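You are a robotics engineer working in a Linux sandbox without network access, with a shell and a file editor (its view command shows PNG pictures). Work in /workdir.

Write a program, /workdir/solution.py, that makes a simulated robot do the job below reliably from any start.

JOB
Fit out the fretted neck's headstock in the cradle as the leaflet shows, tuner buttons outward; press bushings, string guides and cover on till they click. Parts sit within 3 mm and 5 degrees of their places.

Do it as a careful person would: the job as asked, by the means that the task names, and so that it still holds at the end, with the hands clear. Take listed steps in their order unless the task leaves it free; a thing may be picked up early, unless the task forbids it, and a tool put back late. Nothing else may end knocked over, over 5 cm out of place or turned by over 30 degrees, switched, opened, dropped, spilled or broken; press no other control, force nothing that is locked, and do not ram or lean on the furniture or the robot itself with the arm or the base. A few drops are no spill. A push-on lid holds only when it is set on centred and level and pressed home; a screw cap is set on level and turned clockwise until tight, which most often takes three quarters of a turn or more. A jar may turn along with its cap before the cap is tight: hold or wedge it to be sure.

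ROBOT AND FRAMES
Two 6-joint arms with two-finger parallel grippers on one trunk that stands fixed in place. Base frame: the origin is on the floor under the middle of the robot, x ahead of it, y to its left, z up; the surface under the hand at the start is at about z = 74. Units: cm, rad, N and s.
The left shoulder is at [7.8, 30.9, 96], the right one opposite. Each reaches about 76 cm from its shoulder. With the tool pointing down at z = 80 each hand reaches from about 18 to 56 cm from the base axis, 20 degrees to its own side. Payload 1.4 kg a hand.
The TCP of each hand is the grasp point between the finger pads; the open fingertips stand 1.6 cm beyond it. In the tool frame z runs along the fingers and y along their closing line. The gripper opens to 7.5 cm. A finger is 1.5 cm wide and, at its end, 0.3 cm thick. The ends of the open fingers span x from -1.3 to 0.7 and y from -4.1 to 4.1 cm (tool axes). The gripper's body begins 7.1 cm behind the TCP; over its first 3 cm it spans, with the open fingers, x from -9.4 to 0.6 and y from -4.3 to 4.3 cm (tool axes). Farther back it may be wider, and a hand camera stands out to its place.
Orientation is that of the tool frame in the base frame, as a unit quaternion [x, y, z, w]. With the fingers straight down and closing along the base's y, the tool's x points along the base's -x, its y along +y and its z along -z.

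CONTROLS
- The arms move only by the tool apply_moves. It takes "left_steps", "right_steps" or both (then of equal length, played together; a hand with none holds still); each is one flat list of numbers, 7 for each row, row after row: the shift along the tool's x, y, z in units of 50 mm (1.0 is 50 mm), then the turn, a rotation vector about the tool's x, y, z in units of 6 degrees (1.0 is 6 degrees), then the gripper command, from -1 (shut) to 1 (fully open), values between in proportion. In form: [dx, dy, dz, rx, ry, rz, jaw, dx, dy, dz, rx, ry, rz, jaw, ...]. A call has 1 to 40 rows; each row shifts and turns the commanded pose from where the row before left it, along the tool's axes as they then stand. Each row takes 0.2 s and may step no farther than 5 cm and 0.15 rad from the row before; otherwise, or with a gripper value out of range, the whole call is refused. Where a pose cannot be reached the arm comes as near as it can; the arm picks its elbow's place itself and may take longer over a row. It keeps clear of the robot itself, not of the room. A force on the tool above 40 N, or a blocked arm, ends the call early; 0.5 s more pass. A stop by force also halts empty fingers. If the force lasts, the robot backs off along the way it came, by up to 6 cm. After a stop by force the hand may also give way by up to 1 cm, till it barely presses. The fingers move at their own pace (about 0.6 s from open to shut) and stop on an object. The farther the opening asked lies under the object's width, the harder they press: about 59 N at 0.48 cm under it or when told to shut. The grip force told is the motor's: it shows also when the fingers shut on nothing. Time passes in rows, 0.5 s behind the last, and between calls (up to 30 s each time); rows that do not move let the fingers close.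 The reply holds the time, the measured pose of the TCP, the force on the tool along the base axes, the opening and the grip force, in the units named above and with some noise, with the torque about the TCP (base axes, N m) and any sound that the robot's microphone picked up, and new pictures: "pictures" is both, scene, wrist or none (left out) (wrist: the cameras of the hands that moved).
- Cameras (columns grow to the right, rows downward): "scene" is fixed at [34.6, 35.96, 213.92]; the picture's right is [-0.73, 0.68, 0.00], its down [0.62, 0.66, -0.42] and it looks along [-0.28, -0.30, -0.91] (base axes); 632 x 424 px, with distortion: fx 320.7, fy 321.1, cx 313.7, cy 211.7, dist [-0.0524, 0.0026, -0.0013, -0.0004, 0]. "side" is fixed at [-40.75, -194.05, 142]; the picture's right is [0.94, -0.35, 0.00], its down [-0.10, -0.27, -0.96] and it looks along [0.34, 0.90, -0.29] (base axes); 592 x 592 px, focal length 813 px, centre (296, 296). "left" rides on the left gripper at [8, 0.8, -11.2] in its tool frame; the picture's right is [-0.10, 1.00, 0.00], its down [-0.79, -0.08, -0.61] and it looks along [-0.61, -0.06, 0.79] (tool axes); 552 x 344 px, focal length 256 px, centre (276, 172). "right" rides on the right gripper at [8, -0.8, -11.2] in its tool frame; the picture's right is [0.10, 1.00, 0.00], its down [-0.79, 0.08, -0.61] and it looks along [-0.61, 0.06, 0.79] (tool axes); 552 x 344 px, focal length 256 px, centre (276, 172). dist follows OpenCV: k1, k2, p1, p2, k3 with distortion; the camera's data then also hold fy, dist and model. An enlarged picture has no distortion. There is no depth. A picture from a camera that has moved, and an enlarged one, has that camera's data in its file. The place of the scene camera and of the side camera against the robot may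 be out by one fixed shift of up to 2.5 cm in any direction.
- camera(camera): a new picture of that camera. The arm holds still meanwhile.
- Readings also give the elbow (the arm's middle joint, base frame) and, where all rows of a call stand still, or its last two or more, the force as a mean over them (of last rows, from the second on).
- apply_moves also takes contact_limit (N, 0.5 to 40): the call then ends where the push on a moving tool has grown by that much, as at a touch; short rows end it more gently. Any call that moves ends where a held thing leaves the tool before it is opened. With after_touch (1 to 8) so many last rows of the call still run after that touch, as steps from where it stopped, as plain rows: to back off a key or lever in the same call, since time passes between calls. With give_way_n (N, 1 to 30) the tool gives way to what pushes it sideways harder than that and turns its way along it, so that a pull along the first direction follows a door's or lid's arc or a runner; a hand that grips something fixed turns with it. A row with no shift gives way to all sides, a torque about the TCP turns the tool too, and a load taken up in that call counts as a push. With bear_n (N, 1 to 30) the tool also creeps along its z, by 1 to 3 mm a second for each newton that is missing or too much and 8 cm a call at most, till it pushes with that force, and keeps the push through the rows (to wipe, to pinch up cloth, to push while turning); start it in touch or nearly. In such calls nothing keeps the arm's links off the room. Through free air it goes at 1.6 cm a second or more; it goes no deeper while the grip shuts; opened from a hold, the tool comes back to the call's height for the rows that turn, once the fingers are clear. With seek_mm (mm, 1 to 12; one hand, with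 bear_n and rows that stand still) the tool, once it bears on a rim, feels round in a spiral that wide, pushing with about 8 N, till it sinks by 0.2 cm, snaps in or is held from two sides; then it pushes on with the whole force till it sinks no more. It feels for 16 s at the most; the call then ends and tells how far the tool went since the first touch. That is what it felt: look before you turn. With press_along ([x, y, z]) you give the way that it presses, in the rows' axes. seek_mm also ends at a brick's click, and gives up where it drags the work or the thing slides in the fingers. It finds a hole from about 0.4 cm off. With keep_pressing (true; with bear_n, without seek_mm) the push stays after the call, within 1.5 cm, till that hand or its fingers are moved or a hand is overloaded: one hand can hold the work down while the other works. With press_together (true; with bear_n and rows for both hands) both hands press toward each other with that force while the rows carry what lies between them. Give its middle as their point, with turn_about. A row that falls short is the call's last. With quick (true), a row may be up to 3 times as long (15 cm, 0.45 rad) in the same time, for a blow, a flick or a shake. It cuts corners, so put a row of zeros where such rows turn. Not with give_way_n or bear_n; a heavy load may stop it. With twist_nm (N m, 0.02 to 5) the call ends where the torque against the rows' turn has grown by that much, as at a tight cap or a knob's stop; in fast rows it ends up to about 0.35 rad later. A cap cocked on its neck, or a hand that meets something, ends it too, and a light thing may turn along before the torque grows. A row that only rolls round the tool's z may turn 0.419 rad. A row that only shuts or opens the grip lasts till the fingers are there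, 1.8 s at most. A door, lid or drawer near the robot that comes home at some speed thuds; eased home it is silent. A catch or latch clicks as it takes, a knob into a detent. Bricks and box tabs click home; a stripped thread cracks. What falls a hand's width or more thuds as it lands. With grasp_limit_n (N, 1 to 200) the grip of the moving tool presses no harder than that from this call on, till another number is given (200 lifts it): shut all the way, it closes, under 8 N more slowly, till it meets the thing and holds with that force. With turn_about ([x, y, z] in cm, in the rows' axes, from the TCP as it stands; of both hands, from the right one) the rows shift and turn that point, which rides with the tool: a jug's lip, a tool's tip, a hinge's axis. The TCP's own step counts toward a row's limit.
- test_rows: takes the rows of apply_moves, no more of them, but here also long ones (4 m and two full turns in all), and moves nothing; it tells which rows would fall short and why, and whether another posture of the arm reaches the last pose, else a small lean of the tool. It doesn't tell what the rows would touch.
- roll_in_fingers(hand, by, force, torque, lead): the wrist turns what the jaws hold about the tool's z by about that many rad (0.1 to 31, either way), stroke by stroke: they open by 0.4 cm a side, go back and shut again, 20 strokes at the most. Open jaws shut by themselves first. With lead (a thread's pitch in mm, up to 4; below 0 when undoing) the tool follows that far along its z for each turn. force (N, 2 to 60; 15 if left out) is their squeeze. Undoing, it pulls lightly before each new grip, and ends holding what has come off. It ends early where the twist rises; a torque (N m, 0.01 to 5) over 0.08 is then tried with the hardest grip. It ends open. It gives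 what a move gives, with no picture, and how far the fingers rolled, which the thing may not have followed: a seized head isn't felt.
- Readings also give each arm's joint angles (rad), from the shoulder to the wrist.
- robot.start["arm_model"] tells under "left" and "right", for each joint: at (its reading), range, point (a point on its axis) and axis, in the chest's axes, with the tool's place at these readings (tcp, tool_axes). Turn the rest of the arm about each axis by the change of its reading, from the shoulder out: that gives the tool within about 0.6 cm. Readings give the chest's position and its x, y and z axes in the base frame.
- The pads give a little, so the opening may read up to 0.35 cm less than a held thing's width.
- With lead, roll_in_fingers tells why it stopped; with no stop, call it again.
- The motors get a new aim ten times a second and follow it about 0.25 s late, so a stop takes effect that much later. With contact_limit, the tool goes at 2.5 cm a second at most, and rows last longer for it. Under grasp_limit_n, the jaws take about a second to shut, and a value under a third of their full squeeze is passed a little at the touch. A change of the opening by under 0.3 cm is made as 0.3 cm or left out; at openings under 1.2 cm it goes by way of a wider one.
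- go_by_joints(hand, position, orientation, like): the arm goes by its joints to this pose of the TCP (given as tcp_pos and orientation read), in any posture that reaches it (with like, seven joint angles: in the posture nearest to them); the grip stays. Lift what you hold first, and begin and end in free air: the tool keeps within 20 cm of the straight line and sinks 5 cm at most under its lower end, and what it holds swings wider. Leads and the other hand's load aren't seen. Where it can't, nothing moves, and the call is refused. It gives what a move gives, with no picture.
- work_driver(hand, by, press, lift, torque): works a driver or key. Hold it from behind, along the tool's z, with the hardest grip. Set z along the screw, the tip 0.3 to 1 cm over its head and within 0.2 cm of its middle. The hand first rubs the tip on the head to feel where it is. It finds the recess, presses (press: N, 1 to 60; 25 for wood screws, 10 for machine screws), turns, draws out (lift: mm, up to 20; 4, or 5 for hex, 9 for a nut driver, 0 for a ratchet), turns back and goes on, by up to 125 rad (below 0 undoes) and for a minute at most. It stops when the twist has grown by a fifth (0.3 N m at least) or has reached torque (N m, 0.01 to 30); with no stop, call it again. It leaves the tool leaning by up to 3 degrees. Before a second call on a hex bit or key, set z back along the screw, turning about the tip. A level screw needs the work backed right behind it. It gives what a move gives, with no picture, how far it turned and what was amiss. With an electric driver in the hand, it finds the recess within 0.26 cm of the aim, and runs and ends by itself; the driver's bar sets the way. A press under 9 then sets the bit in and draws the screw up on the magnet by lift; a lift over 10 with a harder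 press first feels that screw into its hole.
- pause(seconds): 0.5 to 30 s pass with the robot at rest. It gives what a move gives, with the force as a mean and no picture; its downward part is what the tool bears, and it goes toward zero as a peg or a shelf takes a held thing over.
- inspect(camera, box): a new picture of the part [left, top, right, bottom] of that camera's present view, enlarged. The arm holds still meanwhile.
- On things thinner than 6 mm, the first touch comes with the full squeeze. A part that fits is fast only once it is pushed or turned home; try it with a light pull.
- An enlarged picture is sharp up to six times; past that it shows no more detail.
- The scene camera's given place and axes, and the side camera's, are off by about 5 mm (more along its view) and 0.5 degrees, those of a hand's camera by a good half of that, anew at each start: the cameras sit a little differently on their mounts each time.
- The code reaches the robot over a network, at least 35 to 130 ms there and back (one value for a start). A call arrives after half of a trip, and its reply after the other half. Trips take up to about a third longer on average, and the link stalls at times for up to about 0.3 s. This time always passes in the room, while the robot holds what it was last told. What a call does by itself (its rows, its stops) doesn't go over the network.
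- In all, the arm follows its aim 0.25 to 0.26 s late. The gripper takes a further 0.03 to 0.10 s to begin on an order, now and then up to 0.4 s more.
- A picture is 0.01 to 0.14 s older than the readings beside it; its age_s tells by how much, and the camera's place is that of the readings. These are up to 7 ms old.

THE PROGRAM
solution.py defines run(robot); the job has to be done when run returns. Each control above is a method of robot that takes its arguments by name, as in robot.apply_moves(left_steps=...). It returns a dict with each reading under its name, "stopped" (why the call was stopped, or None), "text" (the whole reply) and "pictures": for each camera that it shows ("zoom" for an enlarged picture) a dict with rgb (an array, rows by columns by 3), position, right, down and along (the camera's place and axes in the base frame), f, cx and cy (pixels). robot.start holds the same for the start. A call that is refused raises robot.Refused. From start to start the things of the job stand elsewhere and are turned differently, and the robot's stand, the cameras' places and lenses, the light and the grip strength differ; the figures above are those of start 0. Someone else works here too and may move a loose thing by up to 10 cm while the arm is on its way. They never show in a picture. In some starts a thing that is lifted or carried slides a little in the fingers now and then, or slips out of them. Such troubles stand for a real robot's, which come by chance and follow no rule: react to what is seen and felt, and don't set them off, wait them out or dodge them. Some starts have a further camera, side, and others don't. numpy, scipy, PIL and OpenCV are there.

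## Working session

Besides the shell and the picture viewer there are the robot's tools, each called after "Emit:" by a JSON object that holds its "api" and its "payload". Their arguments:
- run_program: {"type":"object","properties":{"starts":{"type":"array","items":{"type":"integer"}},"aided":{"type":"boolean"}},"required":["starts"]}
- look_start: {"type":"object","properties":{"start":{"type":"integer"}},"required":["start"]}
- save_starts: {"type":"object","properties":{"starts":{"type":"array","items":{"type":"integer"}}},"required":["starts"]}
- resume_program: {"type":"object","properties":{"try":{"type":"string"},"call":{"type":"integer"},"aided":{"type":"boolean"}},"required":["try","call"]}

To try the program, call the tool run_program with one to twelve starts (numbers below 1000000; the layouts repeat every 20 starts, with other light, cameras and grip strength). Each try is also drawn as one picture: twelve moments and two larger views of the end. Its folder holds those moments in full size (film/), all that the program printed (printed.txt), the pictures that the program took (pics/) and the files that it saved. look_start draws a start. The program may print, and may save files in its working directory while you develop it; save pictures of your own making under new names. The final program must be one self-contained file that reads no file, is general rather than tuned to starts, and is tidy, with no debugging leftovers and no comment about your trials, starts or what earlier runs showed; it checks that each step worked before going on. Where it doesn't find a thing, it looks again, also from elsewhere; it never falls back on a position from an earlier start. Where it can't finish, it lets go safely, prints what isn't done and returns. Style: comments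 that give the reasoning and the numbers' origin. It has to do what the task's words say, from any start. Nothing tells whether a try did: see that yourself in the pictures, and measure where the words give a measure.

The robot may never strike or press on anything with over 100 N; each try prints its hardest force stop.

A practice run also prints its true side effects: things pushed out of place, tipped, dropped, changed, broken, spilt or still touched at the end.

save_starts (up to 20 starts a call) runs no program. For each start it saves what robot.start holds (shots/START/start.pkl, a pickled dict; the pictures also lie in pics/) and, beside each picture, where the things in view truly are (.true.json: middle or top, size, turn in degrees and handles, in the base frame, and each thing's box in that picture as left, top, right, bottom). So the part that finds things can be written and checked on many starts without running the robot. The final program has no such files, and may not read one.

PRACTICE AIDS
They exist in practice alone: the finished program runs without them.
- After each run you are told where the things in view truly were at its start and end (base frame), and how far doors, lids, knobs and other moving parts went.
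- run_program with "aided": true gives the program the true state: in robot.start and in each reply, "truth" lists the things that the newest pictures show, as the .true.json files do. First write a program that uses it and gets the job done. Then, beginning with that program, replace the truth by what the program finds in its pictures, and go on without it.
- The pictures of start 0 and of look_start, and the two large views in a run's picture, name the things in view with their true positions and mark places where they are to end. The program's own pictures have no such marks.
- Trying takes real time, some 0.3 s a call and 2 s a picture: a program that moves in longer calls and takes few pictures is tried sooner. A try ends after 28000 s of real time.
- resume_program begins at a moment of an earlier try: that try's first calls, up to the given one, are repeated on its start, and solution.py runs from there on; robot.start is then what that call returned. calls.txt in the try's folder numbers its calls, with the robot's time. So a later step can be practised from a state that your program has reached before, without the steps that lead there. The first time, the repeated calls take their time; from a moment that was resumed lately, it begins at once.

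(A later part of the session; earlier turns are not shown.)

View /workdir/v/a.png

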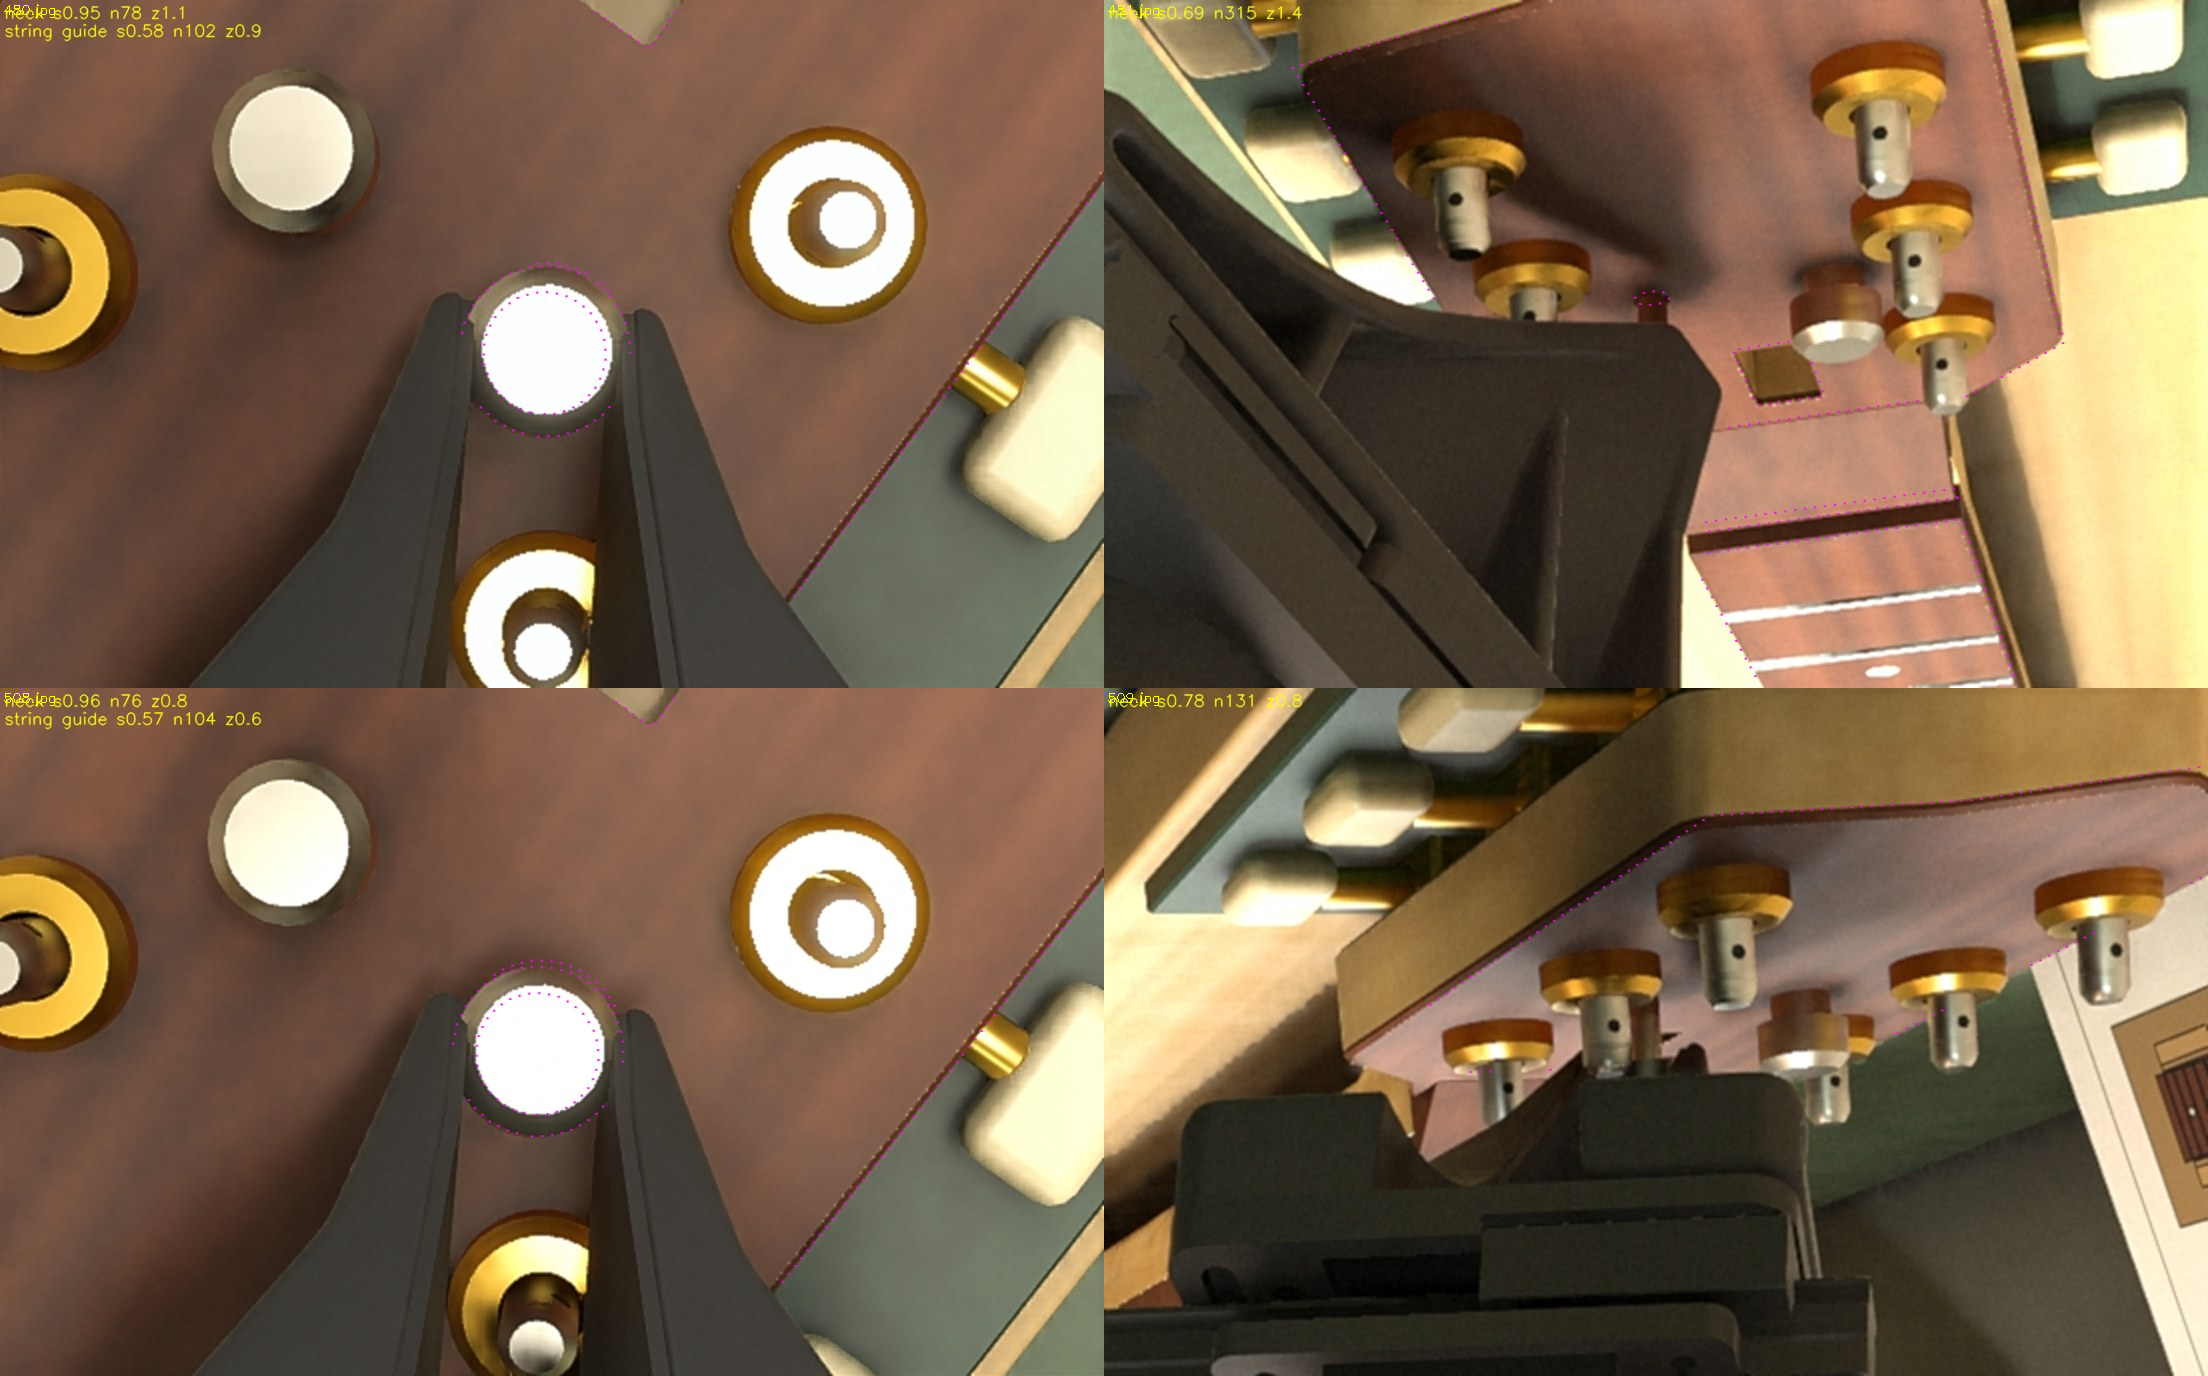

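```bash
cd /workdir && wc -l src/*.py && cat src/4_arm.py
```

```text
   115 src/1_maths.py
   282 src/2_shapes.py
   251 src/3_vision.py
   391 src/4_arm.py
   436 src/5_scene.py
   157 src/6_evidence.py
   220 src/7_survey.py
   235 src/8_plan.py
   247 src/9a_hands.py
   189 src/9b_job.py
  2523 total

# ------------------------------------------------------------------------------------- arms

class Kinematics:
    """One arm's geometry, restated at a posture with the fingers straight down."""

    MOVING = [0, 1, 3, 4, 5, 6]                       # the third reading belongs to no joint
    NEUTRAL = np.array([0, 0, 90, 90, 90, 0]) * DEG

    def __init__(self, model, chest):
        take = lambda key: np.array(model[key], float)[self.MOVING]
        self.zero, self.limits, self.points = take('at'), take('range'), take('point') + chest
        self.axes = take('axis') / norm(take('axis'), axis=1)[:, None]
        self.tool = pose(rot(unrot(np.array(model['tool_axes'], float).T.copy())), np.add(model['tcp'], chest))
        self.tool, self.axes, self.points = self.chain(self.NEUTRAL)
        self.zero = self.NEUTRAL
        # The last two axes meet in the wrist point; links in the arm's plane are complex numbers.
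        wrist = np.r_[self.points[5, :2], self.points[4, 2]]
        self.wrist = apply(inv(self.tool), wrist)
        plane = [complex(p[0] - self.points[0, 0], p[2]) for p in (*self.points[1:4], wrist)]
        self.shoulder, self.links = plane[0], np.diff(plane)
        self.signs = np.sign([self.axes[0, 2], self.axes[4, 0], self.axes[5, 2]])

    def chain(self, q):
        """The tool's pose, and each joint's axis and a point on it."""
        R, p, axes, points = np.eye(3), np.zeros(3), [], []
        for axis, point, turned in zip(self.axes, self.points, q - self.zero):
            axes.append(R @ axis)
            points.append(R @ point + p)
            R = R @ rot(axis * turned)
            p = points[-1] - R @ point
        return pose(R, p) @ self.tool, np.array(axes), np.array(points)

    def forward(self, q):
        return self.chain(q)[0]

    def jacobian(self, q, point):
        """Shift of a point carried by the tool, and the tool's turn, for each joint."""
        _, axes, points = self.chain(q)
        return np.vstack([np.cross(axes, point - points).T, axes.T])

    def solve(self, poses):
        """Joints for many poses at once (elbow up), and how nearly each stretches the arm straight."""
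        wrist = poses[:, :3, :3] @ self.wrist + poses[:, :3, 3]
        dx, dy = (wrist[:, :2] - self.points[0, :2]).T
        heading = np.arctan2(dy, dx)
        E = Rotation.from_rotvec(-heading[:, None] * UP).as_matrix() @ poses[:, :3, :3] @ self.tool[:3, :3].T
        lean = np.arctan2(E[:, 0, 2], E[:, 2, 2])
        upper, fore, hand = self.links
        reach = np.hypot(dx, dy) + 1j * wrist[:, 2] - hand * np.exp(-1j * lean) - self.shoulder
        bend = (abs(upper) ** 2 + abs(reach) ** 2 - abs(fore) ** 2) / (2 * abs(upper) * abs(reach))
        elbow = abs(upper) * np.exp(1j * (np.angle(reach) + np.arccos(np.clip(bend, -1, 1))))
        first, second = np.angle(upper / elbow), np.angle(fore / (reach - elbow))
        turned = np.c_[self.signs[0] * heading, first, second - first, lean - second,
                       self.signs[1] * np.arcsin(np.clip(-E[:, 1, 2], -1, 1)),
                       self.signs[2] * np.arctan2(E[:, 1, 0], E[:, 1, 1])]
        return self.NEUTRAL + turned, abs(reach) / (abs(upper) + abs(fore))

    def refine(self, T, q):
        for _ in range(3):
            now = self.forward(q)
            J = self.jacobian(q, now[:3, 3])
            q = q + np.linalg.solve(J.T @ J + 1e-6 * np.eye(6), J.T @ difference(now, T))
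        return q


class Arm:
    """Moves one soft arm, and knows where its hand truly is as well as the filter does."""

    OPEN = 7.5
    STIFFNESS = np.array([75, 75, 75, 20, 10, 10]) * 100.0        # N cm per rad, from pressing on a board
    FRICTION = np.array([8, 26, 14, 16, 16, 14]) / 1000           # how far each joint trails its command
    # The readings' errors, six numbers each: a joint's zero; its play, taken up against the friction;
    # its give under weight; its play, taken up by weight; a rest that changes as the joint turns;
    # then the twists of the camera on its mount and of the arm's foot.
    ZERO, DRAG, SAG, PLAY, REST, MOUNT, FOOT = (slice(i, i + 6) for i in range(0, 42, 6))
    USUAL = np.r_[np.zeros(6), np.array([-0.15, -0.1, -0.05, -0.05, -0.1, -0.05]) * DEG, np.zeros(30)]
    DOUBT = np.r_[np.array([0.8, 1.2, 1.2, 2.5, 2.5, 2.5,
                            0.1, 0.07, 0.07, 0.1, 0.1, 0.1,
                            0, 0.1, 0.15, 0.3, 0.5, 0.5,
                            0, 0, 0, 0.15, 0.2, 0.2,
                            0.08, 0.08, 0.1, 0.15, 0.2, 0.2]) * DEG,
                  [0.2, 0.2, 0.45], [0.35 * DEG] * 3, [0.12] * 3, [0.15 * DEG] * 3]
    # The turn over which a rest is lost.  No weight takes up the first joint's play, so it floats in it.
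    MEMORY = np.array([0.008, 0.2, 0.2, 0.2, 0.1, 0.1])

    def __init__(self, robot, side, belief):
        self.robot, self.side, self.belief = robot, side, belief
        start = robot.start
        self.kin = Kinematics(start['arm_model'][side], np.round(start['chest position']))
        self.foot = self.kin.points[0]
        self.errors, self.slot = self.USUAL.copy(), belief.add(self, np.diag(self.DOUBT ** 2))
        self.command = self.read_pose(start)
        self.aim = self.q = self.kin.refine(self.command, np.array(start[side + '_joint angles'])[self.kin.MOVING])
        picture = start['pictures'][side]
        self.mount = inv(self.command) @ self.camera_pose(picture)
        self.optics = np.array(picture['rgb'].shape[1::-1]), picture['f'], np.array([picture['cx'], picture['cy']])
        self.centre, self.band = np.zeros(6), self.FRICTION      # a joint stays put while its lag is within these
        self.pulse, self.skew = np.full((2, 6), 1.3), np.zeros(6)
        self.opening, self.held, self.clicks, self.lost = self.OPEN, None, 0, False
        self.read(start)

    def read_pose(self, reply):
        return pose(Rotation.from_quat(reply[self.side + '_orientation']).as_matrix(), reply[self.side + '_tcp_pos'])

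    @staticmethod
    def camera_pose(picture):
        return pose(rot(unrot(np.c_[picture['right'], picture['down'], picture['along']])), picture['position'])

    def read(self, reply):
        self.reply, self.fresh, self.width = reply, True, reply[self.side + '_width']
        # Joint angles come in ticks of 2 mrad, so they are bent to fit the TCP's pose, which is as
        # good as that in its turn and, at 0.1 mm, much finer in its place.
        q, told = np.array(reply[self.side + '_joint angles'])[self.kin.MOVING], self.read_pose(reply)
        weight = np.repeat([0.05, 1], 3)
        J = weight[:, None] * self.kin.jacobian(q, told[:3, 3])
        miss = weight * difference(self.kin.forward(q), told)
        self.arrive(q + np.linalg.solve(J.T @ J + np.eye(6), J.T @ miss) + self.skew, 0.02)

    def read_picture(self, picture):
        """A picture tells where its camera was; the readings are shifted to agree with that on average."""
        q = self.kin.refine(self.camera_pose(picture) @ inv(self.mount), self.q)
        self.skew += 0.3 * self.fresh * np.clip(q - self.q, -0.003, 0.003)
        self.fresh = False
        self.arrive(q)

    def arrive(self, q, jolt=0.0):
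        """The unexplained rest of each joint's error is forgotten as the joint turns, or by a jolt."""
        keep = np.ones(len(self.errors))
        keep[self.REST] = np.exp(-abs(q - self.q) / self.MEMORY - jolt)
        self.errors *= keep
        self.belief.fade(self.slot, keep, self.DOUBT)
        self.q = q
        self.correct(0)

    def correct(self, change):
        self.errors += change
        self.terms = self.error_terms(self.q, self.aim - self.q)
        self.true_q = self.q + (self.terms * self.errors[:30].reshape(5, 6)).sum(0)
        self.stand = at(*self.foot) @ twist(self.errors[self.FOOT]) @ at(*-self.foot)
        self.tool = self.stand @ self.kin.forward(self.true_q)
        self.lens = self.mount @ twist(self.errors[self.MOUNT])
        self.camera = self.tool @ self.lens

    def forget(self):
        self.belief.fade(self.slot, np.zeros(len(self.errors)), self.DOUBT)
        self.correct(self.USUAL - self.errors)

    def error_terms(self, q, lag):
        """What each kind of joint error is multiplied by.  Weights are rough: only their trend counts."""
        T, axes, points = self.kin.chain(q)
        masses = [(1, 15.0, points[1:3].mean(0)), (2, 10.0, points[2:4].mean(0)), (3, 4.5, points[3:5].mean(0)),
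                  (4, 4.0, points[5]), (5, 7.0, apply(T, [-4, 0, -11]))]
        torque = np.zeros(6)
        for last, weight, centre in masses:
            torque[:last + 1] += np.einsum('ij,ij->i', axes, np.cross(centre - points, -weight * UP))[:last + 1] / 100
        return np.array([np.ones(6), np.tanh(2 * (lag - self.centre) / self.FRICTION),
                         torque - [0, 8, 4, 0, 0, 0], np.tanh(torque / 0.05), np.ones(6)])

    @property
    def pose(self):
        return self.tool

    def sensitivity(self, camera=False):
        """Twist of the tool (or the camera) in the base frame for each number in the filter."""
        J = np.zeros((6, len(self.belief.P)))
        own = J[:, self.slot]
        own[:, :30] = np.tile(self.kin.jacobian(self.true_q, np.zeros(3)), 5) * self.terms.ravel()
        own[:, self.FOOT] = adjoint(at(*self.foot))
        if camera:
            own[:, self.MOUNT] = adjoint(self.camera)
        return J

    def strain(self, poses, margin=0.1):
        """A cost for each tool pose that grows toward the arm's limits; infinite within the margin (rad)."""
        q, stretch = self.kin.solve(inv(self.stand) @ np.reshape(poses, (-1, 4, 4)))
        q = q - self.errors[self.ZERO]
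        room = np.minimum(q - self.kin.limits[:, 0], self.kin.limits[:, 1] - q).min(1)
        cost = 3 * np.clip(0.35 - room, 0, 1) + 15 * np.clip(stretch - 0.9, 0, 1)
        cost += 0.5 * (q[:, 4] - np.pi / 2) ** 2 + 0.1 * q[:, 5] ** 2
        return np.where((room > margin) & (stretch < 0.99 - 0.15 * margin), cost, np.inf).reshape(np.shape(poses)[:-2])

    def joints_for(self, T):
        """The readings at which the hand is truly at this pose."""
        T = inv(self.stand) @ T
        q = self.kin.refine(T, self.kin.solve(T[None])[0][0])
        return q - (self.error_terms(q, self.centre) * self.errors[:30].reshape(5, 6)).sum(0)

    def rows(self, aims):
        """Rows that lead the commanded pose through these joint angles, within a row's limits."""
        rows, steps, command, last = [], [], self.command, self.aim
        for aim in aims:
            whole = untwist(inv(command) @ self.kin.forward(aim))
            count = 1 + int(max(norm(whole[:3]) / 4.2, norm(whole[3:]) / 0.125))
            for between in np.linspace(last, aim, count + 1)[1:]:
                T = self.kin.forward(between)
                x = untwist(inv(command) @ T)
                rows.append([*(x[:3] / 5), *(x[3:] / (6 * DEG)), 2 * self.opening / self.OPEN - 1])
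                steps.append((between, T))
                command = T
            last = aim
        return np.array(rows), steps

    def allows(self, aims):
        """Whether the robot finds these rows in reach and clear of itself."""
        rows = self.rows(aims)[0]
        if len(rows) > 40:
            return True
        return 'fall short' not in self.robot.test_rows(**{self.side + '_steps': rows.ravel().tolist()})['text']

    def rejoin(self):
        """Takes the measured pose for the commanded one; after a row that fell short, a move to it makes that true."""
        side, reply = self.side, self.reply
        self.command = self.read_pose(reply)
        self.aim = self.kin.refine(self.command, self.q)
        if self.lost:
            with contextlib.suppress(self.robot.Refused):
                self.read(self.robot.go_by_joints(hand=side, position=reply[side + '_tcp_pos'],
                                                  orientation=reply[side + '_orientation'], like=reply[side + '_joint angles']))
                self.lost = False

    def send(self, aims, **options):
        if self.lost:
            self.rejoin()
        rows, steps = self.rows(aims)
        for i in range(0, len(rows), 40):
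            reply = self.robot.apply_moves(**{self.side + '_steps': rows[i:i + 40].ravel().tolist()}, pictures='none', **options)
            self.aim, self.command = steps[i:i + 40][-1]
            self.clicks += len(re.findall('heard:.*(?:snap|click)', reply['text']))
            self.read(reply)
            if reply['stopped'] or 'out of reach' in reply['text']:
                self.lost = 'measured one' not in (reply['stopped'] or '')
                self.rejoin()
                raise Halt(f"the {self.side} arm: {reply['stopped']}") if reply['stopped'] else Setback(f'the {self.side} arm fell short')

    def keeps_up(self):
        """Whether the joints are where they were sent, but for friction.  If not, the command starts anew from the readings."""
        if (abs(self.aim - self.q - self.bias(self.q) - self.centre) < 2 * self.FRICTION + 0.03).all():
            return True
        self.lost = True
        self.rejoin()
        return False

    def effort(self, q, force, point):
        """How far the command must lead each joint to push with this force at a point in the tool's frame."""
        return self.kin.jacobian(q, apply(self.kin.forward(q), point))[:3].T @ force / self.STIFFNESS

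    def bias(self, q):
        """The lead that bears a held thing's weight."""
        if self.held is None or not self.held.kind.weight:
            return np.zeros(6)
        return self.effort(q, self.held.kind.weight * UP, apply(self.held.T, self.held.kind.balance))

    def follow(self, path, pace=1.0, free=True):
        """Takes the joints along a path, easing in and out, each led by its friction.

        It ends with the command amid the friction band, so that nothing creeps on.  A move through free
        air also shows how large the friction is at present."""
        path = np.vstack([self.q, path])
        poses = [self.kin.forward(q) for q in path]
        moves = [untwist(inv(a) @ b) for a, b in zip(poses, poses[1:])]
        length = np.r_[0, np.cumsum([max(norm(x[:3]) / 4, norm(x[3:]) / 0.11, 1e-6) for x in moves])]
        count = int(1.6 * length[-1] / pace) + 4
        along = length[-1] * (1 - np.cos(np.pi * np.arange(1, count + 1) / count)) / 2
        stops = np.array([np.interp(along, length, joint) for joint in path.T]).T
        way, run, anchor, aims = np.zeros(6), np.zeros(6), self.q, []
        for i, q in enumerate(stops):
            coming = stops[min(i + 2, count - 1)] - anchor
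            new = np.where(abs(coming) > 0.002, np.sign(coming), way)
            run = np.where(new == way, run, 0) + abs(q - anchor) * (abs(coming) > 0.002)
            way, anchor = new, np.where(abs(coming) > 0.002, q, anchor)
            aims.append(q + self.bias(q) + self.centre + way * self.band)
        load = self.bias(path[-1])
        self.send(aims + [aims[-1], aims[-1], path[-1] + load + self.centre])
        if not self.keeps_up():
            raise Halt(f'something holds the {self.side} arm back')
        if free:
            surplus = np.clip(aims[-1] - load - self.q - self.centre - way * self.band, -0.02, 0.02) * (run > 0.012)
            self.band = np.clip(self.band + 0.25 * way * surplus, 0.6 * self.FRICTION, 1.7 * self.FRICTION)
            self.centre = np.clip(self.centre + 0.25 * surplus, -self.FRICTION, self.FRICTION)

    def straight(self, start, end):
        """Poses on a straight line, turning as the joints would, which keeps within their ranges."""
        x = untwist(inv(start) @ end)
        count = 2 + int(max(norm(x[:3]) / 2.5, norm(x[3:]) / 0.15))
        a, b = self.kin.solve(inv(self.stand) @ np.array([start, end]))[0]
        poses = [pose((self.stand @ self.kin.forward(q))[:3, :3], p)
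                 for q, p in zip(np.linspace(a, b, count), np.linspace(start[:3, 3], end[:3, 3], count))]
        return poses[1:-1] + [end]

    def move(self, T, pace=1.0, within=0.3, free=True):
        """Goes straight to a true pose, and makes up what the friction left over."""
        self.follow([self.joints_for(P) for P in self.straight(self.tool, T)], pace, free)
        for _ in range(3 if free else 0):
            miss = untwist(inv(T) @ self.tool)
            if norm(miss[:3]) + 5 * norm(miss[3:]) < within:
                break
            self.follow([self.joints_for(T)])
        if free and norm(self.tool[:3, 3] - T[:3, 3]) > within + 0.7:
            raise Halt(f'something is in the way of the {self.side} hand')

    def motion(self, points):
        """How points in the tool's frame move for each joint's turn (n x 3 x 6)."""
        return np.array([self.kin.jacobian(self.true_q, point)[:3] for point in apply(self.tool, points)])

    def correction(self, T, points):
        """Turns of the shoulder and the wrist that best bring these points to where they are with the tool at T."""
        J = self.motion(points).reshape(-1, 6) * [0, 1, 0, 1, 1, 1]
        miss = (apply(T, points) - apply(self.tool, points)).ravel()
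        return np.linalg.solve(J.T @ J + 0.1 * np.eye(6), J.T @ miss)

    def toward(self, T):
        return self.joints_for(T) - self.joints_for(self.tool)

    def creep(self, wanted, points, within):
        """Makes the small turns that wanted() gives, till the points are within that many cm.  Returns whether it moved.

        A joint that is led steadily jumps by some 6 mrad; a command that passes its friction for a single
        row moves it by less.  How far it must pass is learned for each joint and direction."""
        motion, start, learned = self.motion(points), self.q, self.pulse.copy()
        for count in range(8):
            left, before = wanted(), self.q
            if norm(motion @ left, axis=1).mean() < within * (0.7 if count else 1):
                return count > 0
            shares = norm(motion * left, axis=1).mean(0)
            active = shares >= min(0.5 * within, shares.max())
            each = (left > 0).astype(int), np.arange(6)
            rest = self.q + self.bias(self.q) + self.centre
            self.send([rest + active * np.sign(left) * (self.pulse[each] * self.band + 1.5 * np.minimum(abs(left), 0.015)), rest])
            if abs(self.q - start)[[0, 2]].max() > 0.012:         # idle joints give way: the hand touches something
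                self.pulse = learned
                break
            done = (self.q - before) / np.where(active, left, 1)
            self.pulse[each] += active * np.select([done < 0.3, done < 0.6, done > 1.3], [0.15, 0.05, -0.2], 0)
            self.pulse = np.clip(self.pulse, 0.6, 3.5)
        return True

    def push(self, change, force, point, wiggle=0.0):
        """Turns the joints by this much, bearing down with up to that force if something resists.

        If it still resists, the wrist can circle by a few mrad (wiggle) to find the way in."""
        goal = self.q + change
        moving = np.sign(change) * (abs(change) > 0.001)
        edge = self.bias(goal) + self.centre + moving * self.band
        lead = self.effort(goal, -force * UP, point)
        arrived = lambda: (goal - self.q) @ change < 0.2 * change @ change
        self.send(np.linspace(self.q, goal, 5)[[1, 2, 3, 4, 4]] + edge)
        for share in (0.3, 0.6, 1.0):
            if not arrived():
                self.send([goal + edge + share * lead] * 2)
        if wiggle and not arrived():
            middle = np.where([0, 0, 0, 1, 1, 0], self.q + self.bias(goal) + self.centre + lead, self.aim)
            phases = np.arange(1, 29) * 2 * np.pi / 7
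            self.send([middle + (self.band + wiggle * np.sin(a / 8)) * [0, 0, 0, np.cos(a), np.sin(a), 0] for a in phases] + [middle])
        self.relax()

    def bear(self, force, point):
        """Presses straight down for a moment with a point of the tool that rests on something.

        It eases off in the same call: between calls the robot may drop a hard push, and its command with it."""
        lead = self.effort(self.q, -force * UP, point)
        rest = self.q + self.centre
        ramp = np.linspace(rest, rest + lead + np.clip(lead, -self.FRICTION, self.FRICTION), 4)
        self.send(ramp[[1, 2, 3, 3, 3, 3, 2, 1]])
        self.arrive(self.q, jolt=0.3)

    def relax(self):
        """Brings the command back amid the friction band, where no joint is driven."""
        end = self.q + self.bias(self.q) + self.centre
        self.send(np.linspace(self.aim, end, 3 + int(abs(end - self.aim).max() / 0.06))[1:])
        self.keeps_up()

    def grip(self, opening, **options):
        self.opening = float(np.clip(opening, 0, self.OPEN))
        self.send([self.aim] * 3, **options)

    def fingers(self, T=None, width=None):
        T, width = self.tool if T is None else T, self.width if width is None else width
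        return [(FINGERS[side], T @ at(0, side * width / 2, 0)) for side in (-1, 1)]

    def as_read(self, T):
        """About where the robot itself takes the tool to be when it is truly at T."""
        return self.kin.forward(self.kin.solve((inv(self.stand) @ T)[None])[0][0] - self.errors[self.ZERO])

    def balls(self, T):
        """Centres and radii of balls that cover the arm and the hand when the tool is at T."""
        _, axes, points = self.kin.chain(self.kin.solve((inv(self.stand) @ T)[None])[0][0])
        arm = [points[2], *np.linspace(points[2], points[3], 5)[1:], points[4] + 1.5 * self.kin.signs[1] * axes[4], points[5]]
        hand = apply(T, [(-0.5, 0, -0.5), (-2, 0, -5), (-6.5, 0, -8), (-2, 0, -9), (2, 0, -12), (8, 0, -12)])
        return np.vstack([arm, hand]), np.array([5, 4, 4, 4, 4.2, 4.2, 4, 2.5 + self.width / 3, 5, 5.5, 5.5, 2.5, 3])
```

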